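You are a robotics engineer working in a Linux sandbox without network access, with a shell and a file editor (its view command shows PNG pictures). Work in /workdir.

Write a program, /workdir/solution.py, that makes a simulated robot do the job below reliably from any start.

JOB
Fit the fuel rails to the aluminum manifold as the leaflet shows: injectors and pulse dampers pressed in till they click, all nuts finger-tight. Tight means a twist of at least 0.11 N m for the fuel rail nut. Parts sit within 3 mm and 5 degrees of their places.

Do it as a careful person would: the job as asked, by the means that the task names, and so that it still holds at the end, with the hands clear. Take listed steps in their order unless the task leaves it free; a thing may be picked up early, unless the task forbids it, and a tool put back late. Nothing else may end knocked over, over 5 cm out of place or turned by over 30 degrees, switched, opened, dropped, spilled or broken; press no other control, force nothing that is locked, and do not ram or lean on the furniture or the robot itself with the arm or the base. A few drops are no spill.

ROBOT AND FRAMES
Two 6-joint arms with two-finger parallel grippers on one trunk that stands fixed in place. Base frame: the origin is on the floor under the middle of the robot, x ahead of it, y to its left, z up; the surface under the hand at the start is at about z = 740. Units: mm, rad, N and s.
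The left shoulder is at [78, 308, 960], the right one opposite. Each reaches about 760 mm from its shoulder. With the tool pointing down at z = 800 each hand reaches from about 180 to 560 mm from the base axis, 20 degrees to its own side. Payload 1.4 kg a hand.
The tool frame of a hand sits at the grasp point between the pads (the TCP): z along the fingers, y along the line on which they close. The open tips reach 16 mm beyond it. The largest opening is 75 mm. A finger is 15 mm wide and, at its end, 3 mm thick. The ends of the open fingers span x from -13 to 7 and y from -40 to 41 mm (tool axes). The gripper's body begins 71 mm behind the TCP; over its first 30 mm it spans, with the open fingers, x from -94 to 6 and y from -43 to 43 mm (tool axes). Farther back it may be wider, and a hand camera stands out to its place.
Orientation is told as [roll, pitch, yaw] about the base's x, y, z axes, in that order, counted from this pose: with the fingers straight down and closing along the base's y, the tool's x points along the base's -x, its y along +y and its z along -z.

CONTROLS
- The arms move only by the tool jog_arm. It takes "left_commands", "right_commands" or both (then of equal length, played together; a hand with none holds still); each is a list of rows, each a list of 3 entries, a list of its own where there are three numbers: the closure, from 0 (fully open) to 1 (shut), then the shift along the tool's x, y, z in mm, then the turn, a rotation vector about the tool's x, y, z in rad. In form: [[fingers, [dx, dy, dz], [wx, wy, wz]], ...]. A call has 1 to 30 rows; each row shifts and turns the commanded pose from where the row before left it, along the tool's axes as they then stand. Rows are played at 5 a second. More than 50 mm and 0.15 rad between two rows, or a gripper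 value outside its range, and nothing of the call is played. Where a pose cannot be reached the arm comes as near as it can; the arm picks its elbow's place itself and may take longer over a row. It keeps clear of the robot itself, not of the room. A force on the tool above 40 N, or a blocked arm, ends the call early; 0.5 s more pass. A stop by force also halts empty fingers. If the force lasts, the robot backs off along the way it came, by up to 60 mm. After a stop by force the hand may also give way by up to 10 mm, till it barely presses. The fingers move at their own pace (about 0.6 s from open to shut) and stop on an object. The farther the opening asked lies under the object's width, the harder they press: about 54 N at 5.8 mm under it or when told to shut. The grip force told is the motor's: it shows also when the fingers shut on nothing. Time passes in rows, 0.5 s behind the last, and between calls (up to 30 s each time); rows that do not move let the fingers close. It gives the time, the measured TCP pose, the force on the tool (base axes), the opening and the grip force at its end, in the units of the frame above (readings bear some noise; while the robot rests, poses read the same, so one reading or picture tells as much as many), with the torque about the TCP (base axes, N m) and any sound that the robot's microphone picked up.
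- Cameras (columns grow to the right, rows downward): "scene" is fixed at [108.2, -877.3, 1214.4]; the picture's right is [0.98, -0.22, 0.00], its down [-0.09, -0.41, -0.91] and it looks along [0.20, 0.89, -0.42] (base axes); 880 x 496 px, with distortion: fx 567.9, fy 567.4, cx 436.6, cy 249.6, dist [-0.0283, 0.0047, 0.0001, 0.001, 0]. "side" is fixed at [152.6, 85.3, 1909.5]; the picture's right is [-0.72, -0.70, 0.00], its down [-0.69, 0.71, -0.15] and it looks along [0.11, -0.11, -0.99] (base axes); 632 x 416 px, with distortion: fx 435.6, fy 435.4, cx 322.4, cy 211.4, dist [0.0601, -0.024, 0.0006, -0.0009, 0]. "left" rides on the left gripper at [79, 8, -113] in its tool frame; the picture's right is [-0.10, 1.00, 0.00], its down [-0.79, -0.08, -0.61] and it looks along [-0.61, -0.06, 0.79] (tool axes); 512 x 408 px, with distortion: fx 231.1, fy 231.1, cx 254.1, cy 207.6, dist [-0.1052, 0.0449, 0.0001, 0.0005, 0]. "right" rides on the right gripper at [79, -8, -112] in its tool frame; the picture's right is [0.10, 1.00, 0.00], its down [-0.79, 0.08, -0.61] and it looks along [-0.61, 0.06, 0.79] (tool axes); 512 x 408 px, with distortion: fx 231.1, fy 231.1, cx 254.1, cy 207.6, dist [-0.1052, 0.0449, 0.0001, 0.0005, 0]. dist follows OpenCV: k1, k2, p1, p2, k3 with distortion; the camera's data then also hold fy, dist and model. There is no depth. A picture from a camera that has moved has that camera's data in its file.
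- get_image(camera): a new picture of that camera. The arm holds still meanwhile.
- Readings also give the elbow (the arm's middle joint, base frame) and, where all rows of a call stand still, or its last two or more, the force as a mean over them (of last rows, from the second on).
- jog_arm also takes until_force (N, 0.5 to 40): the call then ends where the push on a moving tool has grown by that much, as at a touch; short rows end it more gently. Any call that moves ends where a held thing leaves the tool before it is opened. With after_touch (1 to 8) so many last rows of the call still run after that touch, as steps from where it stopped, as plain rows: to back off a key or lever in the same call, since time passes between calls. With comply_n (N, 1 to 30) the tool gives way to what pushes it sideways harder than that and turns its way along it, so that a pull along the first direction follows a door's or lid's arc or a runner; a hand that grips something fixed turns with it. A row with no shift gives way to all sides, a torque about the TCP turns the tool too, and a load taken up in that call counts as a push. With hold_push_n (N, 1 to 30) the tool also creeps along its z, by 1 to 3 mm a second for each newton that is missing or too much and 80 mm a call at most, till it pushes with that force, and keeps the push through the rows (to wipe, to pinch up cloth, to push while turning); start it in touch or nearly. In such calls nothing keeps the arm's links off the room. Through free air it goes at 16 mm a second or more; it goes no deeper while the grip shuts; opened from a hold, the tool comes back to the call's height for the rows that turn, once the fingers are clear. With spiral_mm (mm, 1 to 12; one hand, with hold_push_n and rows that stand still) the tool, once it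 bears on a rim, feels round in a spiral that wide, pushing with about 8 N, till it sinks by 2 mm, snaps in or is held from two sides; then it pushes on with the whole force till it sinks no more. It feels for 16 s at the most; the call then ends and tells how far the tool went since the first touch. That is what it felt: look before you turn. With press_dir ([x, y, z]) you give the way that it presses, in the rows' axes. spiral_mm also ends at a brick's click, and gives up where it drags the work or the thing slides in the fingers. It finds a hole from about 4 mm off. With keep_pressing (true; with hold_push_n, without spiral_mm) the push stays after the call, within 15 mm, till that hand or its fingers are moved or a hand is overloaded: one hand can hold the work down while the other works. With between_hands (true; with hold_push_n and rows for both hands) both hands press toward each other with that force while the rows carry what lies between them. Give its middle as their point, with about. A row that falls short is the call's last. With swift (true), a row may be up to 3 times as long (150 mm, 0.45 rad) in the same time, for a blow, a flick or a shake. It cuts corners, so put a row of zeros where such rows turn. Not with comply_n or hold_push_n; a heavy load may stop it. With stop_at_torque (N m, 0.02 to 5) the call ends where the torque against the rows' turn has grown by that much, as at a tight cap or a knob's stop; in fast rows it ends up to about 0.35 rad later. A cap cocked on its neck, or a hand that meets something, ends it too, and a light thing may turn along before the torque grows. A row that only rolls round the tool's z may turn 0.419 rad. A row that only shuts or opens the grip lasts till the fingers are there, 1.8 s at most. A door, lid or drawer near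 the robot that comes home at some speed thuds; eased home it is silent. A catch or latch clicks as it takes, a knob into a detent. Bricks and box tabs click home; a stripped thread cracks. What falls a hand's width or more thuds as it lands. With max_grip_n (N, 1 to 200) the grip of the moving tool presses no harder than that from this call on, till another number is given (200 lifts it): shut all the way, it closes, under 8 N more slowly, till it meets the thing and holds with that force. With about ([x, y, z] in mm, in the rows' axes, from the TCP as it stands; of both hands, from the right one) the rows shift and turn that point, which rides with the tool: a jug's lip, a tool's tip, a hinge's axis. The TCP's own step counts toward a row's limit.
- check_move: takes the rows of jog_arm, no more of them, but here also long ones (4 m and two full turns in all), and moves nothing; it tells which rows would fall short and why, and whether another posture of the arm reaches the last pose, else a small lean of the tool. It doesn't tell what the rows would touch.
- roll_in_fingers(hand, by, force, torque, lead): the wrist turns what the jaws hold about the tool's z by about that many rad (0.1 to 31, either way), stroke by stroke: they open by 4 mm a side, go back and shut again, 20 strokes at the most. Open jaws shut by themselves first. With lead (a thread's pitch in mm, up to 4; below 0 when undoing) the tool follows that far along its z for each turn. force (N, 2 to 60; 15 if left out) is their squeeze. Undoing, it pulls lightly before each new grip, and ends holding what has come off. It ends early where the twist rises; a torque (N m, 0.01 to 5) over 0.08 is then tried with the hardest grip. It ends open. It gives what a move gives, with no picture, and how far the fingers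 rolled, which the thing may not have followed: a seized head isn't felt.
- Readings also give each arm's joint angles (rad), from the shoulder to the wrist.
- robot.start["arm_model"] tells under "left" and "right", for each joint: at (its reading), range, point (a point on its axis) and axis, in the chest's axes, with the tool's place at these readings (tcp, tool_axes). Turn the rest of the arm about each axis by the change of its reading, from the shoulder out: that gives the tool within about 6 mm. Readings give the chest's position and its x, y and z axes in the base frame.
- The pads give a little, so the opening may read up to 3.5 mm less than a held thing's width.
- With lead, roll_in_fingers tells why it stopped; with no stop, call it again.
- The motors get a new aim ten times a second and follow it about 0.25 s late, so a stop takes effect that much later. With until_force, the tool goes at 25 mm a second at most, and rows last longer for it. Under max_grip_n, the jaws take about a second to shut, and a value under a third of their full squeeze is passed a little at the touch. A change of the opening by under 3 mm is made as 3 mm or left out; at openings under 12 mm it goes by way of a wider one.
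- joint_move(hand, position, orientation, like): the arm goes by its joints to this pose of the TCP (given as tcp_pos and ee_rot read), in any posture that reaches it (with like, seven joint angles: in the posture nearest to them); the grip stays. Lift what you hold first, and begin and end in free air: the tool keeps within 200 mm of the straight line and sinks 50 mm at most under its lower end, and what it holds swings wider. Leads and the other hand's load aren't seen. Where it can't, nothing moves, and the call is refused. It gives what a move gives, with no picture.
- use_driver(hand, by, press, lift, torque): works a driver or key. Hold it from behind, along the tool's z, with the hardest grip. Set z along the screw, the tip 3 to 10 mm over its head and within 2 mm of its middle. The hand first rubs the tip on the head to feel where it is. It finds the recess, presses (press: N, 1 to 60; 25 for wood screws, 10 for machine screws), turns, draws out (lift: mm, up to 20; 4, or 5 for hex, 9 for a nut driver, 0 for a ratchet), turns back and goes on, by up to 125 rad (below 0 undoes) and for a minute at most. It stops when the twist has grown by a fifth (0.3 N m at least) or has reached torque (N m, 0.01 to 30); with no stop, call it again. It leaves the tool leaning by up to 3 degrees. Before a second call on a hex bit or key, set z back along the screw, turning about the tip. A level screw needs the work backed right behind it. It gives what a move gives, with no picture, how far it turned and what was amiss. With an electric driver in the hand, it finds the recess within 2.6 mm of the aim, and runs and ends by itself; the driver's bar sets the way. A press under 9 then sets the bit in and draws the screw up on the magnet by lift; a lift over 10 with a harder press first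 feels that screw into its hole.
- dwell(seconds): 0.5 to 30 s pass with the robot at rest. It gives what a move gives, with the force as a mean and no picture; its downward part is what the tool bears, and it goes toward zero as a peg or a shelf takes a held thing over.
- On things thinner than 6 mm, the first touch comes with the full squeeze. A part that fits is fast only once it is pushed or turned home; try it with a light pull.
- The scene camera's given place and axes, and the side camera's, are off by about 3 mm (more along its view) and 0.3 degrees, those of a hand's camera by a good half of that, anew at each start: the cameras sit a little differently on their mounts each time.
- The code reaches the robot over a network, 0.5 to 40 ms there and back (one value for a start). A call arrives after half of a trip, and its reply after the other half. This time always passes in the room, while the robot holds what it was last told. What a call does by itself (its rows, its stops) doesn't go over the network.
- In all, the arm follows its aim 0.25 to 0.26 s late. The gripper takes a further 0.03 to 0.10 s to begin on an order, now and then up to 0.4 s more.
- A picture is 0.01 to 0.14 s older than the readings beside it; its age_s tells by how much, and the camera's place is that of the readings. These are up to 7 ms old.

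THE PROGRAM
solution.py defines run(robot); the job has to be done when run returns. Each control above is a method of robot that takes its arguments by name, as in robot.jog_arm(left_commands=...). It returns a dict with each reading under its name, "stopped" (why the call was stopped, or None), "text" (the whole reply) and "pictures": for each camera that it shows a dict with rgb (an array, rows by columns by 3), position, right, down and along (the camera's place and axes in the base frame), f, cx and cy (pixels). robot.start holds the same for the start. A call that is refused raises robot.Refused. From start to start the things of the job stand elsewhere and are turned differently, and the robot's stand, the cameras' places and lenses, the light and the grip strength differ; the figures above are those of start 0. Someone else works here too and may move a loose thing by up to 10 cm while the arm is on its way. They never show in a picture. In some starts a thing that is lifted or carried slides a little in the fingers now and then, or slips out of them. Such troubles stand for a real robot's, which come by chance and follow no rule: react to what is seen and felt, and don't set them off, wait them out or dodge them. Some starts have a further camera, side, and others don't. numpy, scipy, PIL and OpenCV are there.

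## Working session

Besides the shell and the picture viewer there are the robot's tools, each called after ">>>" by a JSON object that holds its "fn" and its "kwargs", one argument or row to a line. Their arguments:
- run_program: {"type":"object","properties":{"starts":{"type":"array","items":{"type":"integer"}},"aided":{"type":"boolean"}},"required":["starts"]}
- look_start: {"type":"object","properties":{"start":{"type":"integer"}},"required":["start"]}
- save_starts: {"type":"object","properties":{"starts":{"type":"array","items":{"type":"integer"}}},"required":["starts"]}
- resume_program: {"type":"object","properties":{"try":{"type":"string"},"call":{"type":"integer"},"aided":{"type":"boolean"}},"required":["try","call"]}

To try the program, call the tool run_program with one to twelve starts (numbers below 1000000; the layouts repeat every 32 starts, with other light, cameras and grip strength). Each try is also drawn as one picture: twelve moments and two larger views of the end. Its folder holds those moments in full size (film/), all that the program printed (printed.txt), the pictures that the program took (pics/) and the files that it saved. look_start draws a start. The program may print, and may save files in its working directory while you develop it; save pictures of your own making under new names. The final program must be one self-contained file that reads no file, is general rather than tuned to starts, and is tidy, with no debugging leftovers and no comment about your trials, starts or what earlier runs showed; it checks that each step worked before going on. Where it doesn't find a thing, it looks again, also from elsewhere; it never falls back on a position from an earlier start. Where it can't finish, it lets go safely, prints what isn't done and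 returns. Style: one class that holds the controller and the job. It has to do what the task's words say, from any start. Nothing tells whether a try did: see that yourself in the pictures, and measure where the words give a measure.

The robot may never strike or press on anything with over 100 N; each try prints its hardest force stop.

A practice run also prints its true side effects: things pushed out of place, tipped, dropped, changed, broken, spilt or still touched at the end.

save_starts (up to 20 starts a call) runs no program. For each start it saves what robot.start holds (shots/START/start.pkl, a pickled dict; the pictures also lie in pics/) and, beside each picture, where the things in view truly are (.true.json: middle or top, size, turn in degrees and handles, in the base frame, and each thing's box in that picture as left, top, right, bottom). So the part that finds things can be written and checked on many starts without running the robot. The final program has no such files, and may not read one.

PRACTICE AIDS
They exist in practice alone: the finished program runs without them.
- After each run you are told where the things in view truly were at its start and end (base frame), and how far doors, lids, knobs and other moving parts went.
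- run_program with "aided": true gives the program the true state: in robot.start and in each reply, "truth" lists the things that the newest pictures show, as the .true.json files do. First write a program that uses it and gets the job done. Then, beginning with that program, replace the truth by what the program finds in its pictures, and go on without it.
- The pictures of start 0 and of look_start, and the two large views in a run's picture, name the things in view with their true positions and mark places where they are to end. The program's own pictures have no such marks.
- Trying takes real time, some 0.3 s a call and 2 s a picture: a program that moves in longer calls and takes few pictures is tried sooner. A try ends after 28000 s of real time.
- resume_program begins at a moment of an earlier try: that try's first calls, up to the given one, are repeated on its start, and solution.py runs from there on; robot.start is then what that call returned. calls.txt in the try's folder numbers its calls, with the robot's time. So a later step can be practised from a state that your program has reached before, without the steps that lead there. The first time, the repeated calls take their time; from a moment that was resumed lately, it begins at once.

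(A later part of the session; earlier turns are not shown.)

```bash
cd /workdir && cat src/d_parts.py src/e_finder.py
```

```text
# ---------------------------------------------------------------------------
# The things of the job, each with its z axis up as it is fitted and its origin at its foot
# ---------------------------------------------------------------------------

PLATE_FOOT, PLATE_TOP, BOSS_TOP, PORT_TOP, POST_TOP, STUD_TOP = 1.8, 9.8, 31.4, 55.7, 62.0, 110.9
BORES = [(x, y) for x in (66, -66) for y in (-90, 0, 90)]
STUDS = [(x, y) for x in (90, -90) for y in (-45, 45)]
ALONG_X = turn(Y * np.pi / 2)


def mark(radius, height, x=0.0, y=0.0):
    """The dark mouth of a round hole."""
    return rod("hole", radius, height - 0.1, height + 0.05, shift(x, y, 0))


def manifold_shape():
    solids = [slab("alloy", 84, 146, PLATE_FOOT, PLATE_TOP, 14), slab("alloy", 42, 128, PORT_TOP - 7, PORT_TOP, 14)]
    for x, y in BORES:
        port = shift(20 * np.sign(x), y, 0)
        solids += [slab("alloy", 18.5, 32, PLATE_TOP, PORT_TOP - 7, 10, port),
                   slab("hole", 14.7, 27.8, PORT_TOP - 0.1, PORT_TOP + 0.05, 9.6, port),
                   rod("alloy", 12.8, PLATE_TOP, BOSS_TOP, shift(x, y, 0)), mark(7.3, BOSS_TOP, x, y)]
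    for x, y in STUDS:
        at = shift(x, y, 0)
        solids += [rod("alloy", 15, PLATE_FOOT, PLATE_TOP, at), lathe("alloy", [(PLATE_TOP, 12), (21.8, 8.9)], at),
                   rod("alloy", 8.9, PLATE_TOP, POST_TOP, at), rod("black", 3.4, POST_TOP, STUD_TOP - 13.7, at),
                   lathe("black", [(STUD_TOP - 13.7, 3.72), (STUD_TOP - 1.5, 3.72), (STUD_TOP, 2.2)], at),
                   mark(4.13, PLATE_TOP, 66 * np.sign(x), 132 * np.sign(y))]
    return body(solids, 3)


MANIFOLD = manifold_shape()
LEAFLET_LEAN = 0.53
LEAFLET = body([slab("paper", 0.5, 210, 0, 297, place=shift(0, 0, 9) @ turn(LEAFLET_LEAN * Y))], 6)


def wedge(half_width):
    """The room that the leaflet and its stand take, from the foot of its face back."""
    return body([solid("paper", [(x, y, z) for y in (-half_width, half_width)
                                 for x, z in ((-6, 0), (148, 268), (170, 268), (170, 0))])], 999)


def injector_shape():
    plug = [(x, y, z) for x in (6, 20.7) for y in (-6.1, 6.1) for z in (37, 48.6)]
    return body([lathe("black", [(0, 3.7), (3.2, 5.8), (14.4, 5.8)]),
                 lathe("seal", [(6.4, 5.8), (7.2, 6.9), (9.1, 6.9), (9.9, 5.8)]),
                 rod("steel", 9.3, 14.4, 17.2), rod("steel", 8.2, 17.2, 25.4),
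                 lathe("teal", [(25.4, 8.2), (48.5, 8.2), (49.5, 7.2)]), rod("teal", 5.2, 49.5, 56),
                 lathe("black", [(55.9, 6.0), (56.8, 6.9), (58.8, 6.9), (59.7, 6.0)]),
                 lathe("teal", [(59.7, 6.4), (62, 6.4), (64, 4.5)]), solid("teal", plug)], 1.5)


def spacer_shape():
    return body([lathe("black", [(0, 7.1), (0.6, 7.6), (36.4, 7.6), (37, 7.1)]),
                 mark(4.2, 37), rod("hole", 4.2, -0.05, 0.1)], 1.5)


def rail_shape():
    axis = shift(0, 0, 22.7) @ ALONG_X
    solids = [rod("red", 8.25, -107.7, 132.2, axis), rod("red", 8.6, 28, 41.8, shift(118, 0, 0)),
              rod("steel", 3.0, -128.5, -107.7, axis, 12)]
    solids += [lathe("red", [(0, 9.2), (1.2, 10.1), (14, 10.1), (17, 7)], shift(x, 0, 0)) for x in (-90, 0, 90)]
    for x in (-45, 45):
        eye, root = rod("red", 10.8, 28.3, 30.9, shift(x, -24, 0)), slab("red", 10.8, 1, 28.3, 30.9, 0, shift(x, -2, 0))
        solids += [solid("red", np.vstack([eye.corners, root.corners])), mark(4.4, 30.9, x, -24)]
    return body(solids, 2.5)


def nut_shape(sides=6, radius=7.55):
    return body([lathe("brass", [(0, 8.1), (1.3, 8.1), (3.2, 6.5)]),
                 lathe("brass", [(1, radius), (10, radius), (10.8, radius - 0.8)], sides=sides),
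                 mark(3.3, 10.8), rod("hole", 3.3, -0.05, 0.1)], 1.0)


ROUND_NUT = nut_shape(24, 7.1)


def damper_shape():
    return body([lathe("brass", [(0, 3), (1.3, 4.1), (9.9, 4.1)]),
                 lathe("brass", [(9.9, 12.7), (11.2, 15), (17.5, 15.2), (23.9, 14.8), (27, 12.2)])], 1.5)


PLAY = 9.0  # how much wider than the part the fingers usually stand as they come and go


def inside_pad(points):
    """How far inside the outline of a finger's face these points lie, in the tool's axes."""
    x, z = points[..., 0], points[..., 2]
    return np.minimum.reduce([FINGER[0, 0] - z, FINGER[0, 1] - x, z + 60,
                              0.8 * (x - np.interp(-z, -FINGER[:, 0], FINGER[:, 2]))])


def pinches(shape, tools, give=0.45):
    """Of these tool poses in a part's axes, those that pinch it well: centred on it, with their widths and demerits."""
    found, surface = [], shape.points[shape.paints != PAINT["hole"]]
    for T in tools:
        points = apply(inverse(T), surface)
        depth = inside_pad(points)
        if depth.max() < 2.4 or points[np.abs(points[:, 1]) < 45, 2].min() < -55:
            continue
        faces, contacts = [], []
        for way in (-1, 1):
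            out = way * points[:, 1]
            faces.append(out[depth > -1.2].max())
            contacts.append(np.flatnonzero((depth > 0) & (out > faces[-1] - give)))
        if min(map(len, contacts)) < 1:
            continue
        spots = [points[rows][:, ::2] for rows in contacts]
        lengths = [np.hypot(*np.ptp(s, axis=0)) for s in spots]
        hold = min(depth[rows].max() for rows in contacts)
        askew = np.maximum(spots[0].min(0), spots[1].min(0)) - np.minimum(spots[0].max(0), spots[1].max(0))
        if hold > 2.4 and askew.max() < 0.3 and sum(faces) < 66:
            found.append((T @ shift(0, (faces[1] - faces[0]) / 2, 0), sum(faces),
                          14 / hold ** 2 + 4 / (min(lengths) + 2) + 0.002 * np.hypot(*spots[0].mean(0) - [0, 6]) ** 2))
    tools, widths, demerits = zip(*found) if found else (np.zeros((0, 4, 4)), (), ())
    return Record(tools=np.array(tools), widths=np.array(widths), demerits=np.array(demerits),
                  plays=np.full(len(widths), PLAY))


def grasps_of(shape, lines, leans, give=0.45):
    """The usual grasps. Each line is a frame whose y is a way to close through its origin; the tool leans about it."""
    bites = (-2, 0, 2), (0, 0, 7), (1, 0, 11)
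    return pinches(shape, [line @ spin(1, lean) @ FINGERS_DOWN @ shift(np.negative(bite))
                           for line, lean, bite in itertools.product(lines, np.radians(leans), bites)], give)


def kind_of(name, shape, paint, rests, area, lines, leans, balls, twins=(np.eye(4),), pinched=None, give=0.45):
    """A kind of part. Rests are the ways in its own axes that may point up as it lies; twins leave it alike."""
    painted, pinched = body([s for s in shape.solids if s.paint == PAINT[paint]], 99), pinched or shape
    points = np.random.default_rng(0).uniform(painted.corners.min(0), painted.corners.max(0), (6000, 3))
    depth = clearance(points, [(painted, np.eye(4))])
    return Record(name=name, shape=shape, paint=paint, area=area, round=len(twins) > 1, twins=np.array(twins),
                  rests=unit(np.array(rests)[:, :3]), tolls=np.array(rests)[:, 3], balls=np.array(balls, float),
                  spots=points[(depth < -0.5) & (depth > -2)][:90], pinched=pinched, give=give,
                  grasps=grasps_of(pinched, lines, leans, give))


SPINS = spin(2, np.radians(np.arange(0, 360, 15)))
LEANS = sorted({way * lean for lean in (0, 12, 24, 33, 40, 45, 50, 57, 66, 78, 90) for way in (-1, 1)})
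ALL_ROUND = sorted({half + lean for lean in LEANS for half in (0, 180)} - {270})


def part_kinds():
    tube = [shift(x, 0, 22.7) @ spin(0, np.radians(tilt)) @ half for x in (-68, -20, 0, 20, 68)
            for tilt in range(-48, 49, 8) for half in SPINS[::12]]
    return {kind.name: kind for kind in [
        kind_of("injector", injector_shape(), "teal", [(-0.16, 1, -0.02, 0), (-0.16, -1, -0.02, 0)], 550,
                [shift(0, 0, z) @ T for z in (30, 42.8) for T in SPINS], LEANS,
                [(0, 0, z, 8) for z in range(8, 60, 8)] + [(14, 0, 43, 8)]),
        kind_of("spacer", spacer_shape(), "black", [(0, 0, 1, 0), (1, 0, 0, 5)], 300,
                [shift(0, 0, z) for z in (18.5, 28)], LEANS, [(0, 0, z, 7.6) for z in (7.6, 15, 22, 29.4)],
                [*SPINS, *(turn(np.pi * X, 18.5 * Z) @ SPINS)]),
        kind_of("rail", rail_shape(), "red", [(0, 0, 1, 0)], 3000, tube, (-40, -28, -14, 0, 14, 28, 40),
                [(x, 0, 22.7, 9) for x in range(-122, 130, 13)] + [(x, 0, 10, 10) for x in (-90, 0, 90)]
                + [(x, -26, 29.6, 9) for x in (-45, 45)] + [(118, 0, 34, 9)]),
        kind_of("nut", nut_shape(), "brass", [(0, 0, 1, 0), (0, 0, -1, 0), (1, 0, 0.14, 2)], 150,
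                [shift(0, 0, z) for z in (3.5, 7.3, 9.5)], ALL_ROUND, [(0, 0, 5.4, 8)], SPINS, ROUND_NUT, 1.1),
        kind_of("damper", damper_shape(), "brass", [(0, 0, 1, 2), (0, 0, -1, 0), (1, 0, 0, 3)], 600,
                [shift(0, 0, 17.5)], ALL_ROUND, [(0, 0, 17, 15), (0, 0, 4, 4)], SPINS)]}


def turning_grasp(lean):
    """A grasp on a nut's flats from above, with the fingertips just over its flange."""
    T = spin(1, lean) @ FINGERS_DOWN
    rim = apply(T, [(x, 0, z) for z, x in (*FINGER[2::-1, :2], *FINGER[:3, ::2])])
    low = rim[:, 2].argmin()
    level = rim[low, 2] + 5
    sides = [np.interp(level, edge[:, 2], edge[:, 0]) for edge in (rim[low::-1], rim[low:])]
    return shift(-np.clip(np.mean(sides), rim[low, 0] - 5, rim[low, 0] + 5), 0, 2.4 - rim[low, 2]) @ T


TURNING_GRASPS = [turning_grasp(lean) for lean in np.radians(np.arange(-54, 55, 6))]


def board(half_x, half_y, height, usual, holes):
    """A wooden tray with its holes (x, y, radius), and its usual place beside the manifold."""
    shape = body([slab("wood", half_x, half_y, 0, height, 4), *[mark(r, height, x, y) for x, y, r in holes]], 3)
    return Record(shape=shape, half=np.array([half_x, half_y]), height=height, usual=usual, holes=np.array(holes))


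RACK = board(89, 70, 22.4, (-16, 292), [(x, y, 7.6) for x in (-58, 0, 58) for y in (-31, 31)])
TRAY = board(95, 97.5, 16, (-16, -300), [(x, y, 8.7) for x in (62, 7.5) for y in (60.5, 8)]
             + [(x, -54, 5.5) for x in (65.5, 1.5)])
COLLAR = 14.4
RAIL_FOOT = POST_TOP + 37 - 28.3
TAB_TOP = RAIL_FOOT + 30.9
PITCH = 1.25


def seats():
    """Where each part belongs, in the manifold's axes, and how far it has to be lowered into its place."""
    rails = [shift(66, 0, RAIL_FOOT) @ spin(2, np.pi / 2), shift(-66, 0, RAIL_FOOT) @ spin(2, -np.pi / 2)]
    places = {"injector": ([shift(x, y, BOSS_TOP - COLLAR) @ spin(2, -np.pi / 2) for x, y in BORES], COLLAR),
              "spacer": ([shift(x, y, POST_TOP) for x, y in STUDS], STUD_TOP - POST_TOP),
              "rail": (rails, 12.0),
              "nut": ([shift(x, y, STUD_TOP - 1.3) for x, y in STUDS], 1.3),
              "damper": ([T @ shift(118, 0, 41.8 - 9.9) for T in rails], 9.9)}
    return {name: [Record(place=T, depth=depth, part=None, done=False, shunned=[]) for T in poses]
            for name, (poses, depth) in places.items()}

# ---------------------------------------------------------------------------
# Finding: patches of a part's colour give guesses, which the outline then tests
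# ---------------------------------------------------------------------------

def wood_tint(view):
    """The log colour of the bench, the measure for all other colours of that camera."""
    tint = np.log(view.image[::3, ::3] + 10)
    red, yellow = tint[..., 0] - tint[..., 1], tint[..., 1] - tint[..., 2]
    wooden = (red > 0.05) & (red < 0.5) & (yellow > 0.2) & (yellow < 0.7) & (tint[..., 0] > 4.4)
    return np.median(tint[wooden], axis=0) if wooden.sum() > 50 else TINTS[PAINT["wood"]]


def likeness(view, paint):
    """For each pixel, from 0 to 1, how well it matches a paint."""
    if paint not in view.likeness:
        tint = np.log(view.image + 10) - view.wood.astype(np.float32)
        red, yellow, light = tint[..., 0] - tint[..., 1], tint[..., 1] - tint[..., 2], tint.mean(2)
        if paint in ("black", "hole"):
            around = cv2.morphologyEx(light, cv2.MORPH_CLOSE, np.ones((55, 55), np.uint8))
            margin = np.minimum((-0.3 - light) / 0.3, (around - light - 0.3) / 0.3)
            if paint == "black":
                warmth = (view.image[..., 0] + 3) / (view.image[..., 2] + 3) / np.exp(view.wood[0] - view.wood[2])
                margin = np.minimum.reduce([margin - 0.7 * np.clip((warmth - 0.6) / 0.25, 0, 1), (1.12 - warmth) / 0.2,
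                                            (red + 0.45) / 0.1])
        else:
            margin = {"teal": (-0.45 - red) / 0.3, "red": (red - 0.42) / 0.25,
                      "brass": np.minimum((yellow - 0.24 + 0.1 * np.minimum(light + 0.5, 0)) / 0.2, (0.45 - red) / 0.1),
                      "paper": np.minimum((-0.25 - red - yellow) / 0.15, (light + 0.05) / 0.2)}[paint]
        view.likeness[paint] = np.clip(0.5 + margin, 0, 1).astype(np.float32)
    return view.likeness[paint]


def mask_known(view, scene):
    """Marks the pixels that show known things other than wood, or what lies off the bench."""
    columns, rows = np.meshgrid(np.arange(0, view.size[0] + 3, 4.0), np.arange(0, view.size[1] + 3, 4.0))
    eye, spots = view.pose[:3, 3], on_level(view, np.c_[columns.ravel(), rows.ravel()] + 1.5, BENCH + 12)
    known = ~on_bench(spots)
    known[~known] = cast(eye, unit(spots[~known] - eye), [*scene, *in_sight(view)])[1] != PAINT["wood"]
    known = np.kron(known.reshape(rows.shape), np.ones((4, 4))).astype(np.uint8)
    view.known = cv2.dilate(known, np.ones((5, 5), np.uint8))[:view.size[1], :view.size[0]] > 0


def patches(view, kind, reach):
    """The patches that have a kind's colour and size and show nothing known, with their middles and some pixels."""
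    mask = ((likeness(view, kind.paint) > 0.5) & ~view.known).astype(np.uint8)
    count, labels, stats, middles = cv2.connectedComponentsWithStats(cv2.morphologyEx(mask, cv2.MORPH_OPEN, np.ones((3, 3))))
    found = []
    for k in range(1, count):
        spot = on_level(view, middles[k], BENCH + 18)[0]
        distance = np.linalg.norm(spot - view.pose[:3, 3])
        area = stats[k, cv2.CC_STAT_AREA] * (distance / view.focal[0]) ** 2
        if distance < reach and 0.35 * kind.area < area < 9 * kind.area:
            pixels = np.argwhere(labels == k)[:, ::-1]
            found.append(Record(middle=middles[k], spot=spot, area=area, scale=view.focal[0] / distance, box=stats[k, :4],
                                pixels=pixels[np.random.default_rng(0).permutation(len(pixels))[:50]]))
    return found


def touches(view, part, patch):
    """Whether a known part accounts for a good share of a patch."""
    pixels = project(view, apply(part.pose, part.kind.shape.points[::7]))
    return (np.linalg.norm(pixels[:, None] - patch.pixels, axis=2).min(0) < 5 * patch.scale).mean() > 0.3


def bench_cells():
    return np.array([(x, y, BENCH + 24.0) for x in range(175, 770, 25) for y in range(-600, 601, 25)])


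def on_bench(points):
    return (points[..., 0] > 140) & (points[..., 0] < 860) & (np.abs(points[..., 1]) < 680)


def resting(kind, rest, level):
    """The pose of a part that rests on a level with this way in its own axes pointing up."""
    T = swing(rest, Z)
    return shift(0, 0, level - apply(T, kind.shape.corners)[:, 2].min()) @ T


def climb(merit, poses, spread, count=80, scales=(1, 0.4, 0.15)):
    """From these poses, random level steps (x, y, heading) towards the highest merit; gives it and its pose."""
    random = np.random.default_rng(0)
    for scale in scales:
        steps = scale * random.normal(0, spread, (count, 3))
        moved = poses[random.integers(len(poses), size=count)]
        moved[:, :3, :3] = spin(2, steps[:, 2])[:, :3, :3] @ moved[:, :3, :3]
        moved[:, :2, 3] += steps[:, :2]
        poses = np.r_[poses, moved]
        marks = merit(poses)
        poses, count = poses[np.argsort(-marks)[:max(5, count // 100)]], min(count, 500)
    return marks.max(), poses[0]


def showing(view, paint, pixels, unknown=0.3):
    return np.where(inside(view, pixels), sample(likeness(view, paint), pixels), unknown)


def contrast(views, paint, inner, outer):
    """A merit of poses: how much better their inner points show a paint than their outer points."""
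    points, weights = np.vstack([inner, outer]), np.r_[np.ones(len(inner)), -np.ones(len(outer))] / len(inner)
    return lambda poses: np.mean([showing(view, paint, project(view, apply_all(poses, points))) @ weights
                                  for view in views], axis=0)


def guesses(view, kind, patch, rests, most=4):
    """These resting poses, turned and shifted so that the part's colour and a patch best cover each other."""
    grain = 1.4 * np.sqrt(kind.area / len(kind.spots)) * patch.scale + 0.5
    evidence = np.where(view.known, np.float32(0.6), likeness(view, kind.paint))
    centre = kind.spots.mean(0)

    def overlap(poses):
        pixels = project(view, apply_all(poses, kind.spots - centre)).astype(np.float32)
        gaps = ((pixels ** 2).sum(2)[..., None] - 2 * pixels @ patch.pixels.T).min(1) + (patch.pixels ** 2).sum(1)
        return np.where(inside(view, pixels), sample(evidence, pixels), 0.6).mean(1) * (1 / (1 + gaps / grain ** 2)).mean(1)

    found = []
    for T in np.array(rests) @ shift(centre):
        T[:2, 3] = 0
        upright = kind.round and abs(T[2, 2]) > 0.9
        poses = shift(on_level(view, patch.middle, T[2, 3])[0] * [1, 1, 0]) @ SPINS[:1 if upright else None] @ T
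        marks = overlap(poses)
        spread = np.sqrt(kind.spots.var(0).sum()) * (0.6 if kind.name == "rail" else 0.2)
        peaks = [k for k in np.argsort(-marks) if marks[k] >= max(marks[k - 1], marks[(k + 1) % len(marks)])]
        found += [climb(overlap, poses[k:k + 1], (spread, spread, 0.15)) for k in peaks[:3]]
    found.sort(key=lambda item: -item[0])
    return [T @ shift(-centre) for mark, T in found[:most] if mark > max(0.3, 0.75 * found[0][0])]


def misfit(view, pixels, scene):
    """How much of the pixels' colours is left over once each paint gets a colour of its own, shaded by its slope."""
    _, paint, _, normal = cast(view.pose[:3, 3], rays_of(view, pixels), [*scene, *in_sight(view)])
    tint = np.log(sample(view.image, pixels[None])[0] + 10) @ np.linalg.cholesky(TINT_METRIC + GREY / 0.2 ** 2)
    left = 0.0
    for index in np.unique(paint):
        rows = paint == index
        usual = (TINTS[index] - TINTS[PAINT["wood"]] + view.wood) @ np.linalg.cholesky(TINT_METRIC + GREY / 0.2 ** 2)
        A = np.vstack([np.c_[np.ones(rows.sum()), normal[rows] - normal[rows].mean(0)], np.eye(4) * 2])
        b = np.vstack([tint[rows] - usual, np.zeros((4, 3))])
        left += np.log1p(((A @ np.linalg.lstsq(A, b, rcond=None)[0] - b) ** 2).sum(1)).sum()
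    return left / len(pixels)


def best_rest(view, patch, tries, scene):
    """Fits each try (a kind and a resting pose) and gives the fit that explains the patch best, or None."""
    fits = []
    for kind, T in tries:
        found = fit([view], kind.shape, T, resting_prior(T), scene, (round(2 + 3 * patch.scale), 4, 3, 2), most=200)
        spots = apply(found.pose, kind.spots)
        visible = shown(view, spots, scene)
        if visible.mean() > 0.25 and found.count > 8:
            found.kind, found.visible = kind, visible.mean()
            found.merit = found.score * showing(view, kind.paint, project(view, spots[None, visible])).mean()
            fits.append(found)
    if not fits:
        return None
    corners = np.vstack([patch.pixels, *[project(view, apply(f.pose, f.kind.shape.corners)) for f in fits]])
    low, high = np.maximum(corners.min(0) - 3, 0), np.minimum(corners.max(0) + 3, view.size - 1)
    step = max(1.0, np.sqrt(np.prod(high - low) / 2500))
    window = np.stack(np.meshgrid(*[np.arange(a, b, step) for a, b in zip(low, high)]), -1).reshape(-1, 2)
    for found in fits:
        found.misfit = misfit(view, window, [(found.kind.shape, found.pose), *scene])
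    fits.sort(key=lambda found: found.misfit)
    fits[0].rivals = fits[1:]
    return fits[0]


def spot_manifold(view):
    """A rough pose of the manifold: where the picture, seen from above, shows a grey top with six dark ports."""
    xs, ys = np.arange(200, 800, 4.0), np.arange(-400, 400, 4.0)
    grid = np.stack([*np.meshgrid(xs, ys, indexing="ij"), np.full((len(xs), len(ys)), BENCH + PORT_TOP)], -1)
    tint = np.log(sample(view.image, project(view, grid)) + 10)
    light, warmth = tint.mean(2), np.clip(tint[..., 0] - tint[..., 2], 0, 0.4)
    patch, found = np.stack(np.meshgrid(*[np.arange(-34, 35) * 4.0] * 2, indexing="ij"), -1), []
    for yaw in np.radians(np.arange(-48, 49, 6)):
        x, y = np.moveaxis(np.abs(patch @ turn(yaw * Z)[:2, :2]), -1, 0)
        top = (x < 41) & (y < 128)
        ports = (np.abs(x - 20) < 14) & ((y < 27) | (np.abs(y - 90) < 27))

        def mean(image, mask):
            return cv2.filter2D(image, -1, (mask / mask.sum()).astype(np.float32))

        spread = np.sqrt(np.maximum(mean(light ** 2, top) - mean(light, top) ** 2, 0) + 0.01)
        marks = (mean(light, top & ~ports) - mean(light, ports)) / (2 * spread) - 1.5 * mean(warmth, top)
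        i, j = np.unravel_index(marks.argmax(), marks.shape)
        found.append((marks[i, j], shift(xs[i], ys[j], BENCH) @ turn(yaw * Z)))
    return max(found, key=lambda item: item[0])[1]


def find_board(views, board, manifold):
    """The pose of a board, by its dark holes; None where it isn't seen."""
    T = manifold @ shift(*board.usual, 0)
    views = sorted(views, key=lambda view: -well_placed(view.pose, apply(T, board.shape.corners)).sum())[:5]
    ring = SPINS[::6, :3, 0]
    inner, outer = (np.vstack([(x, y, board.height) + share * r * ring for x, y, r in board.holes]) for share in (0.5, 1.6))
    mark, T = climb(contrast(views, "hole", inner, outer), T[None], (30, 30, 0.05), 6000, (1, 0.15, 0.08, 0.04))
    found = fit(views, board.shape, T, stiffness([5, 5, 0.01], [1e-4, 1e-4, 0.05]), reaches=(4, 3, 2))
    log("board", round(mark, 2), round(found.score, 2), (inverse(manifold) @ found.pose)[:3, 3], round(heading(found.pose[:3, 0]), 3))
    return levelled(found.pose) if mark > 0.15 else None


def resting_prior(T, across=6.0):
    """What is known of a part that rests: its height and tilt well, its place and heading roughly."""
    return stiffness([across, across, 1.2], [0.025, 0.025, 0.3])


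def laid(kind, T):
    """The exact resting pose that is nearest to T, with the same middle."""
    up = T[2, :3]
    if kind.round:
        T = T @ spin(2, heading(up) if abs(up[2]) < 0.9 else 0.0)
    rest = kind.rests[np.argmax(kind.rests @ T[2, :3])]
    return swing(T[:3, :3] @ rest, Z, apply(T, kind.shape.middle)) @ T


def levelled(T, height=BENCH):
    return shift(T[0, 3], T[1, 3], height) @ turn(heading(T[:3, 0]) * Z)


def refine_arm(arm, manifold, free=(3.0, 3.0, 0.01)):
    """Estimates an arm's errors from its sightings of the manifold; gives each sighting's miss in mm.

    The manifold's x, y and yaw are estimated along, within the spreads that free gives.
    """
    angles, pulls, seen, roots = (np.array([getattr(s, name) for s in arm.sightings])
                                  for name in ("angles", "pull", "seen", "root"))

    def misses(x):
        cameras = true_frames(arm, angles, pulls, x[:-3])[:, 6] @ true_mount(arm, x[:-3])
        here = cameras @ seen
        there = nudged(manifold, np.r_[x[-3:-1], 0, 0, 0, x[-1]])
        turns = Rotation.from_matrix(here[:, :3, :3] @ there[:3, :3].T).as_rotvec()
        return np.c_[here[:, :3, 3] - there[:3, 3], turns]

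    spread, mean = np.r_[ARM_SPREAD, free], np.r_[arm.expected, 0, 0, 0]
    spread[24:30] = arm.mount_spread
    x = np.r_[arm.errors, 0, 0, 0]
    for tolerance in (100, 10, 4, 4):
        miss = np.einsum("nij,nj->ni", roots, misses(x))
        weight = 1 / np.sqrt(1 + (miss ** 2).sum(1, keepdims=True) / tolerance ** 2)
        J = np.array([((np.einsum("nij,nj->ni", roots, misses(x + 1e-3 * step)) - miss) * weight).ravel() * 1e3
                      for step in np.diag(spread)]).T
        x -= spread * np.linalg.solve(J.T @ J + np.eye(len(x)), J.T @ (miss * weight).ravel() + (x - mean) / spread)
    arm.errors = x[:-3]
    return np.linalg.norm(misses(x) * [1, 1, 1, 150, 150, 150], axis=1)
```

```bash
cd /workdir && cat src/f_plan.py src/b_arm.py
```

```text
# ---------------------------------------------------------------------------
# Planning: the cheapest chain of grasps and set-downs that takes a part to its seat
# ---------------------------------------------------------------------------

STAND_OFF = 30.0  # how far back along the fingers the hand comes from
HOVER = 12.0     # how high a part hangs over the mouth of its place


def site(T, depth=0.0, toll=0.0, anchor=None, shunned=()):
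    """A pose in which a part can be taken or left; shunned lists the arms and tool poses that failed there."""
    return Record(pose=T, depth=depth, toll=toll, anchor=anchor, shunned=shunned)


def strain(arm, angles):
    """The demerit of postures near a joint's limit or with the elbow nearly straight."""
    return 1.5 * np.exp(-np.maximum(slack(arm, angles), 0) / 0.06) + 2 * np.maximum(-0.6 - angles[..., 2], 0)


def approach_poses(tools, depth):
    """For each grasping tool pose: itself, the stand-off behind it, and two on its way up."""
    rises = np.zeros((2, len(tools), 4, 4))
    rises[..., 2, 3] = np.multiply.outer([0.5, 1.0], depth + HOVER + 4)
    return np.stack([tools, tools @ shift(0, 0, -STAND_OFF), *(tools + rises)])


def joined(*tables):
    """Records of arrays, end to end."""
    return Record(**{name: np.concatenate([getattr(table, name) for table in tables]) for name in vars(tables[0])})


def picked(table, rows):
    return Record(**{name: column[rows] for name, column in vars(table).items()})


def makeshift_grasps(arms, part, depth, scene, random, count=40000):
    """Grasps drawn at random that reach a part in an awkward place, the best first."""
    kind, draw = part.kind, random.uniform
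    long = int(kind.name != "rail") * 2
    low, high = kind.shape.corners[:, long].min(), kind.shape.corners[:, long].max()
    lines = spin(long, draw(-np.pi, np.pi, count))
    lines[:, :3, 3] = 22.7 * Z if kind.name == "rail" else 0
    lines[:, long, 3] = draw(low + 2, high - 2, count)
    if kind.name != "rail" and abs(part.pose[2, 2]) < 0.9:
        lines[::5] = shift(0, 0, (low + high) / 2) @ spin(0, np.pi / 2)
    bites = np.tile(np.eye(4), (count, 1, 1))
    bites[:, 0, 3], bites[:, 2, 3] = draw(-4, 5, count), np.minimum(draw(-13, -3, count), draw(-13, 3, count))
    tools = lines @ spin(1, draw(-np.pi, np.pi, count)) @ FINGERS_DOWN @ bites
    axes = part.pose[2, :3] @ tools[:, :3, :3]
    tools = tools[(axes[:, 2] < -0.38) & (np.abs(axes[:, 1]) < 0.7)]
    found = []
    for arm in arms:
        able = tools[slack(arm, readings_for(arm, part.pose @ tools, sag=False)) > 0]
        grasps = pinches(kind.pinched, able[:1500], kind.give)
        grasps.plays = np.minimum(draw(4.5, 11, len(grasps.plays)), WIDEST - grasps.widths)
        angles = readings_for(arm, approach_poses(part.pose @ grasps.tools, np.full(len(grasps.plays), depth)))
        able = (slack(arm, angles) > 0).all(0)
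        grasps, angles = picked(grasps, able), angles[:, able]
        if able.any():
            gap = room_for(arm, angles, scene, grasps.widths + grasps.plays, horizon=8).min(0)
            grasps.demerits += 1 + 12 / grasps.plays + 3 * (part.pose[2, :3] @ grasps.tools[:, :3, :3])[:, 1] ** 2
            cost = grasps.demerits + crowding(gap) + strain(arm, angles).max(0)
            found.append(picked(grasps, np.argsort(cost)[:min(np.isfinite(cost).sum(), 25)]))
    return found


def crowding(gap, least=0.3):
    """The demerit of a narrow gap."""
    return np.where(gap > least, 1.5 * np.exp(-np.maximum(gap, -9) / 2), np.inf)


def possible_holds(arms, kind, sites, grasps, free):
    """All ways of holding the part at each site that an arm can reach with the hand above the bench.

    The fingers close nearly level, but for the grasps that are marked as free.
    """
    poses = (np.array([s.pose for s in sites])[:, None] @ kind.twins).reshape(-1, 4, 4)
    ups = poses[:, 2, :3]
    slope = 0.78 if kind.name == "rail" else 0.02 if kind.round else 0.3
    slope = np.where(np.isin(np.arange(len(poses)) // len(kind.twins), (0, 1)), max(slope, 0.14), slope)
    rows, grasp = np.nonzero((ups @ grasps[:, :3, 2].T < -0.38)
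                             & (np.abs(ups @ grasps[:, :3, 1].T) < np.maximum(slope[:, None], 0.7 * free)))
    tools = poses[rows] @ grasps[grasp]
    edge = HAND_BALLS[np.abs(HAND_BALLS[:, 0] + 20) > 10]
    above = (tools[:, 2, ::2] @ edge[:, :3:2].T - edge[:, 3]).min(1) + tools[:, 2, 3] > BENCH + 0.5
    rows, grasp, tools = rows[above], grasp[above], tools[above]
    found = []
    for index, arm in enumerate(arms):
        angles = readings_for(arm, tools, sag=False)
        able = slack(arm, angles) > 0
        found.append((rows[able], grasp[able], np.full(able.sum(), index), strain(arm, angles[able]), angles[able, 2]))
    rows, grasp, arm, cost, elbow = map(np.concatenate, zip(*found))
    return Record(poses=poses, rows=rows, site=rows // len(kind.twins), grasp=grasp, arm=arm, cost=cost, elbow=elbow)


def plan_moves(arms, kind, sites, scene, more=(), held=None):
    """The cheapest way from sites[0] to sites[1], as a cost and a list of holds that take and leave in turn.

    More grasps than the usual may be given. With held, an arm's index, the way begins in that hand, in the last grasp.
    """
    table = joined(kind.grasps, *more)
    grasps, widths, demerits = table.tools, table.widths, table.demerits
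    h = possible_holds(arms, kind, sites, grasps, np.arange(len(grasps)) >= len(kind.grasps.tools))
    hold, depth = h.grasp * len(arms) + h.arm, np.array([s.depth for s in sites])[h.site]
    cost = h.cost + 1.5 + demerits[h.grasp] + np.array([s.toll for s in sites])[h.site] / 2
    if kind.name == "injector":
        cost += 6.0 * (h.site == 1) * (np.abs(widths[h.grasp] - 29) > 3)
    cost += (h.site == 1) * (16.0 if kind.name in ("nut", "damper") else 8.0) * np.maximum(-0.55 - h.elbow, 0)
    for index in (0, 1):
        for arm, tool in sites[index].shunned:
            rows = np.flatnonzero((h.site == index) & (h.arm == (arm is arms[1])))
            unlike = (((h.poses[h.rows[rows]] @ grasps[h.grasp[rows]] - tool)[:, :3] * [1, 1, 1, 0.02]) ** 2).sum((1, 2))
            cost[rows] += 3.0 * np.exp(-unlike / 0.3)
    present, held = (None, False) if held is None else ((len(grasps) - 1) * len(arms) + held, True)
    if held:
        cost[(h.site == 0) | ((h.grasp == len(grasps) - 1) & (hold != present))] = np.inf
    checked = np.isinf(cost)

    def distances(source, allowed, first_hold=None):
        to_site, to_hold = np.full(len(sites), np.inf), np.full(len(grasps) * len(arms), np.inf)
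        if first_hold is None:
            to_site[source] = 0
        else:
            to_hold[first_hold] = 0
        for _ in range(5):
            np.minimum.at(to_hold, hold, np.where(allowed, to_site[h.site] + cost, np.inf))
            np.minimum.at(to_site, h.site, to_hold[hold] + cost)
        return to_site, to_hold

    while True:
        (out_site, out_hold), (back_site, back_hold) = distances(0, h.site != 1, present), distances(1, h.site != 0)
        if np.isinf(out_site[1]):
            return np.inf, []
        taking, leaving = cost + back_hold[hold], cost + back_site[h.site]
        chain = [] if held else [np.argmin(np.where(h.site == 0, taking, np.inf))]
        while len(chain) < 1 or len(chain) % 2 != held or h.site[chain[-1]] != 1:
            if len(chain) % 2 != held:
                chain.append(np.argmin(np.where(hold == (hold[chain[-1]] if chain else present), leaving, np.inf)))
            else:
                chain.append(np.argmin(np.where(h.site == h.site[chain[-1]], taking, np.inf)))
        if checked[chain].all():
            return out_site[1], [Record(arm=arms[h.arm[k]], site=sites[h.site[k]], pose=h.poses[h.rows[k]],
                                        grasp=grasps[h.grasp[k]], width=widths[h.grasp[k]],
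                                        play=table.plays[h.grasp[k]]) for k in chain]
        through = np.where(checked, np.inf, np.minimum(out_site[h.site] + taking, out_hold[hold] + leaving))
        batch = np.union1d(np.argsort(through)[:120], chain)
        batch = batch[~checked[batch]]
        checked[batch] = True
        for index, arm in enumerate(arms):
            rows = batch[h.arm[batch] == index]
            angles = readings_for(arm, approach_poses(h.poses[h.rows[rows]] @ grasps[h.grasp[rows]], depth[rows]))
            able = (slack(arm, angles) > 0).all(0)
            cost[rows[~able]] = np.inf
            rows, angles = rows[able], angles[:, able]
            if len(rows):
                gap = room_for(arm, angles, scene, (widths + table.plays)[h.grasp[rows]], horizon=8).min(0)
                cost[rows] += crowding(gap, np.where(hold[rows] == present, -1.5, 0.3)) + 0.3 * strain(arm, angles[1:]).max(0)
                middle = apply(sites[0].pose, kind.shape.middle)
                sights = (true_frames(arm, angles[1])[:, 6] @ arm.mount)[:, :3, 3] - middle
                hidden = cast(middle, unit(sights), scene)[0] < np.linalg.norm(sights, axis=1)
                cost[rows] += 6.0 * hidden * (h.site[rows] == 0)


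# ---------------------------------------------------------------------------
# The arms: their geometry, the errors of their readings, and the room they take
# ---------------------------------------------------------------------------

SIDES = {"left": 1, "right": -1}
JOINTS = [(2, (0, 0, 0)), (1, (20, 0, 0)), (1, (0, 0, 264)), (1, (245, 0, 60)), (0, (0, 0, -74)), (2, (0, 0, 0))]
FINGERS_DOWN = pose(np.diag([-1.0, 1.0, -1.0]))
FLANGE = shift(-44, 0, -166.3) @ FINGERS_DOWN
LOWEST = np.array([-2.4, -1.2, -1.1, -3.0, -1.5, -2.03])
HIGHEST = np.array([2.4, 2.0, 1.4, -0.06, 1.5, 2.03])
STRAIGHT = 1.33  # how far back the elbow turns till the arm is straight
MASSES = [(1, 1.2, (0, 0, 132)), (2, 1.0, (122, 0, 30)), (3, 0.45, (0, 0, -44)), (6, 0.9, (-40, 0, -105))]
JOINT_STIFFNESS = np.array([80.0, 80.0, 80.0, 20.0, 10.0, 5.0])
JOINT_DELAY = np.array([0.06, 0.06, 0.06, 0.15, 0.18, 0.2])
DEAD_BAND = np.array([0.0065, 0.0065, 0.007, 0.01, 0.01, 0.01])
WIDEST = 75.0
TRUNK_GUARD = 1.0
BENCH = 740.0

# How far each unknown of an arm may be off: base, joint zeros, sag per N m, play, and the camera's mount.
ARM_SPREAD = np.r_[20, 20, 10, 0.02, 0.02, 0.002, np.full(6, 0.06), 1e-5, 0.001, 0.001, 0.01, 0.01, 1e-5,
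                   np.full(6, 0.002), np.full(3, 1.2), np.full(3, 0.003)]
USUAL_ERRORS = np.r_[np.zeros(13), 0.0009, 0.0009, 0.009, 0.009, np.zeros(13)]


def spin(axis, angles):
    """Rotations about one coordinate axis, for any array of angles."""
    T = np.tile(np.eye(4), np.shape(angles) + (1, 1))
    i, j = (axis + 1) % 3, (axis + 2) % 3
    T[..., i, i] = T[..., j, j] = np.cos(angles)
    T[..., j, i] = np.sin(angles)
    T[..., i, j] = -T[..., j, i]
    return T


def shoulder(side):
    return np.array([60.0, 300.0 * side, 960.0])


def frames(side, angles):
    """The frames of the six joints and of the tool, for any array of joint angles."""
    T, chain = shift(shoulder(side)), []
    for k, (axis, offset) in enumerate(JOINTS):
        T = T @ shift(offset) @ spin(axis, angles[..., k])
        chain.append(T)
    return np.stack(chain + [T @ FLANGE], -3)


def forward(side, angles):
    return frames(side, angles)[..., 6, :, :]


def backward(side, T):
    """The joint angles for any array of tool poses; NaN where out of reach."""
    wrist = T @ inverse(FLANGE)
    x, y, z = np.moveaxis(wrist[..., :3, 3] - shoulder(side), -1, 0)
    pan = np.arctan2(y, x)
    M = spin(2, -pan) @ wrist
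    pitch = np.arctan2(M[..., 0, 2], M[..., 2, 2])
    out, up = np.hypot(x, y) - 20 + 74 * np.sin(pitch), z + 74 * np.cos(pitch)
    span = np.hypot(out, up)
    cosine = (264 ** 2 + span ** 2 - 245 ** 2 - 60 ** 2) / (2 * 264 * span)
    lift = np.arctan2(out, up) - np.arccos(np.where(np.abs(cosine) < 1, cosine, np.nan))
    slope = np.arctan2(60, 245) - np.arctan2(up - 264 * np.cos(lift), out - 264 * np.sin(lift))
    return np.stack([pan, lift, slope - lift, pitch - slope, -np.arcsin(np.clip(M[..., 1, 2], -1, 1)),
                     np.arctan2(M[..., 1, 0], M[..., 1, 1])], -1)


def slack(arm, angles):
    """The least distance of any joint from its limits, as read and as it truly stands; negative where out of reach.

    An offset that folds the wrist in leaves the elbow straighter and the wrist nearer its stop than they read.
    """
    fold = max(arm.errors[9], 0.0)
    true = angles + arm.errors[6:12]
    true[..., 2] -= 0.8 * fold
    true[..., 3] += 0.42 * fold / np.maximum(np.sin(angles[..., 2] + STRAIGHT), 0.1)
    room = np.minimum(np.minimum(angles, true) - LOWEST, HIGHEST - np.maximum(angles, true))
    return np.nan_to_num(room.min(-1), nan=-1.0)


def joint_axes(chain):
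    return np.stack([chain[..., k, :3, axis] for k, (axis, _) in enumerate(JOINTS)], -2)


def torques(chain, point, force):
    """The joints' torques, in N m, from a force at a point."""
    return (joint_axes(chain) * np.cross(point[..., None, :] - chain[..., :6, :3, 3], force)).sum(-1) / 1000


def weight_torques(side, angles):
    chain = frames(side, angles)
    return sum(torques(chain, (chain[..., link, :3, :] @ np.r_[place, 1]), -9.81 * mass * Z) * (np.arange(6) <= link)
               for link, mass, place in MASSES)


def joint_lag(arm, angles, ways, load=0.0):
    """How far the joints trail their commands as they move in these ways, with further torques to bear."""
    weight = weight_torques(arm.side, angles)
    friction = arm.friction + 0.16 * np.abs(weight - load) / JOINT_STIFFNESS
    return arm.droop + (load - 0.03 * weight) / JOINT_STIFFNESS + ways * friction


def true_base(arm, errors):
    return shift(errors[:3]) @ turn(errors[3:6], shoulder(arm.side))


def true_frames(arm, angles, pull=0.0, errors=None):
    """Where the arm truly is at these readings; pull is each motor's way of pulling, from -1 to 1."""
    errors = arm.errors if errors is None else errors
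    bend = errors[6:12] + errors[12:18] * weight_torques(arm.side, angles) + errors[18:24] * pull
    return true_base(arm, errors) @ frames(arm.side, angles + bend)


def true_mount(arm, errors=None):
    return nudged(arm.mount, (arm.errors if errors is None else errors)[24:])


def readings_for(arm, T, sag=True):
    """The readings at which the tool truly has these poses."""
    angles = backward(arm.side, inverse(true_base(arm, arm.errors)) @ T) - arm.errors[6:12]
    return angles - arm.errors[12:18] * weight_torques(arm.side, angles) if sag else angles


def usual_mount(side):
    right, along = unit([-0.0975 * side, 0.9952, 0]), unit([-0.6091, -0.0597 * side, 0.7909])
    down = unit(np.cross(along, right))
    return pose(np.array([right, down, np.cross(right, down)]).T, (78.96, 7.67 * side, -112.27))


def tool_at(point, yaw=0.0, lean=0.0, roll=0.0):
    """A tool pose that leans its fingers out along a heading and is rolled about them."""
    return shift(point) @ spin(2, yaw) @ spin(1, -np.asarray(lean)) @ spin(2, roll) @ FINGERS_DOWN


# A finger's sections from its tip back: z, front x, back x and thickness, in the tool's axes.
FINGER = np.array([(14.7, 6.6, -5.0, 2.8), (-4, 7.1, -20.0, 5.3), (-22, 7.7, -31.6, 10.2),
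                   (-44, 8.3, -52.0, 18.9), (-58, 8.7, -76.0, 21.0), (-71, 9.1, -90.0, 20.0)])
PALM = body([slab("robot", 51, 43, -92, -68, place=shift(-39, 0, 0)), rod("robot", 29, -200, -90, shift(-44, 0, 0))], 8)
FINGER_SHAPES = [body([solid("robot", [(x, side * y, z) for z, *xs, thick in pair for x in xs for y in (0, thick)])
                       for pair in zip(FINGER, FINGER[1:])]) for side in (-1, 1)]


def hand_scene(T, opening):
    return [(PALM, T)] + [(shape, T @ shift(0, side * opening / 2, 0)) for side, shape in zip((-1, 1), FINGER_SHAPES)]


def finger_balls():
    """Balls (x, y, z, radius) that fill the finger on the +y side, from its face outward."""
    balls = []
    for z in (13.3, 9, 4, -2, -9, -17, -27, -39, -52, -64):
        front, back, thick = (np.interp(-z, -FINGER[:, 0], FINGER[:, k]) for k in (1, 2, 3))
        count = int((front - back - thick) / (thick + 1.5)) + 2
        balls += [(x, thick / 2, z, thick / 2) for x in np.linspace(back + 0.6 * thick, front - thick / 2, count)]
    return np.array(balls + [(x, 1.5, 14.6, 1.5) for x in (-5, 5)] + [(-84, 10, -63, 11)])


FINGER_BALLS = finger_balls()
HAND_BALLS = np.vstack([FINGER_BALLS * [1, -1, 1, 1], FINGER_BALLS,
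                        [(x, y, -80, 15) for x in np.linspace(-79, 0, 4) for y in np.linspace(-31, 31, 4)],
                        [(-44, 0, z, 33) for z in (-110, -140, -170)],
                        [(x, x / 10, -128 + x / 9, 10) for x in (0, 20, 40, 60)], [(83, 8, -119, 20)]])
BALL_TRAVEL = np.sign(HAND_BALLS[:, 1]) * (np.arange(len(HAND_BALLS)) < 2 * len(FINGER_BALLS)) / 2
LINK_BALLS = [(1, (0, 0, z), 45) for z in (150, 210, 264)] + [
    (2, (x, 0, 60), 40) for x in (20, 75, 130, 185, 245)] + [(3, (0, 0, -40), 42), (3, (0, 0, -74), 42)]
LINK_SHAPES = [(1, body([rod("robot", 45, -30, 300, sides=8)], 99)),
               (2, body([rod("robot", 42, -30, 285, shift(0, 0, 55) @ turn(Y * np.pi / 2), 8)], 99)),
               (3, body([rod("robot", 45, -110, 30, sides=8)], 99)),
               (6, body([slab("robot", 52, 20, -145, -98, place=shift(52, 0, 0))], 99))]
TRUNK = body([slab("robot", 121, 432, 794, 857, place=shift(42, 0, 0)), rod("robot", 40, 857, 1900, shift(-53, 0, 0), 8),
              *[rod("robot", 48, 857, 990, shift(60, y, 0), 12) for y in (-300, 300)]], 99)


def arm_balls(side, chain, opening, load=np.zeros((0, 4))):
    """Centres and radii of the balls of an arm and its load, for any array of postures.

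    The radii hold a margin that grows with the distance from the fingertips.
    """
    hand = (HAND_BALLS[:, :3] + np.multiply.outer(np.multiply.outer(opening, BALL_TRAVEL), Y)) * [1, side, 1]
    axes, origin = np.swapaxes(chain[..., 6, :3, :3], -1, -2), chain[..., 6, None, :3, 3]
    centres = [hand @ axes + origin, load[:, :3] @ axes + origin]
    centres += [(chain[..., link, :3, :] @ np.r_[place, 1])[..., None, :] for link, place, _ in LINK_BALLS]
    margin = 0.045 * np.maximum(np.linalg.norm(HAND_BALLS[:, :3], axis=1) - 15, 0)
    return np.concatenate(centres, -2), np.r_[HAND_BALLS[:, 3] + margin, load[:, 3], [r for _, _, r in LINK_BALLS]]


def room_for(arm, angles, scene, opening, load=np.zeros((0, 4)), horizon=30.0):
    """The least clearance of an arm from a scene, from the bench and from the trunk, in each of these postures."""
    centres, radii = arm_balls(arm.side, true_frames(arm, angles), opening, load)
    gaps = centres[..., 2] - BENCH - radii
    for group in (radii < 12, radii >= 12):
        points = centres[..., group, :]
        gap = clearance(points.reshape(-1, 3), scene, horizon + radii[group].max()).reshape(points.shape[:-1])
        gaps[..., group] = np.minimum(gaps[..., group], gap - radii[group])
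    told = arm_balls(arm.side, frames(arm.side, angles), opening, load)[0]
    guard = clearance(told.reshape(-1, 3), [(TRUNK, np.eye(4))], 90).reshape(gaps.shape) - radii - TRUNK_GUARD
    return np.minimum(np.minimum(gaps, guard).min(-1), horizon)
```

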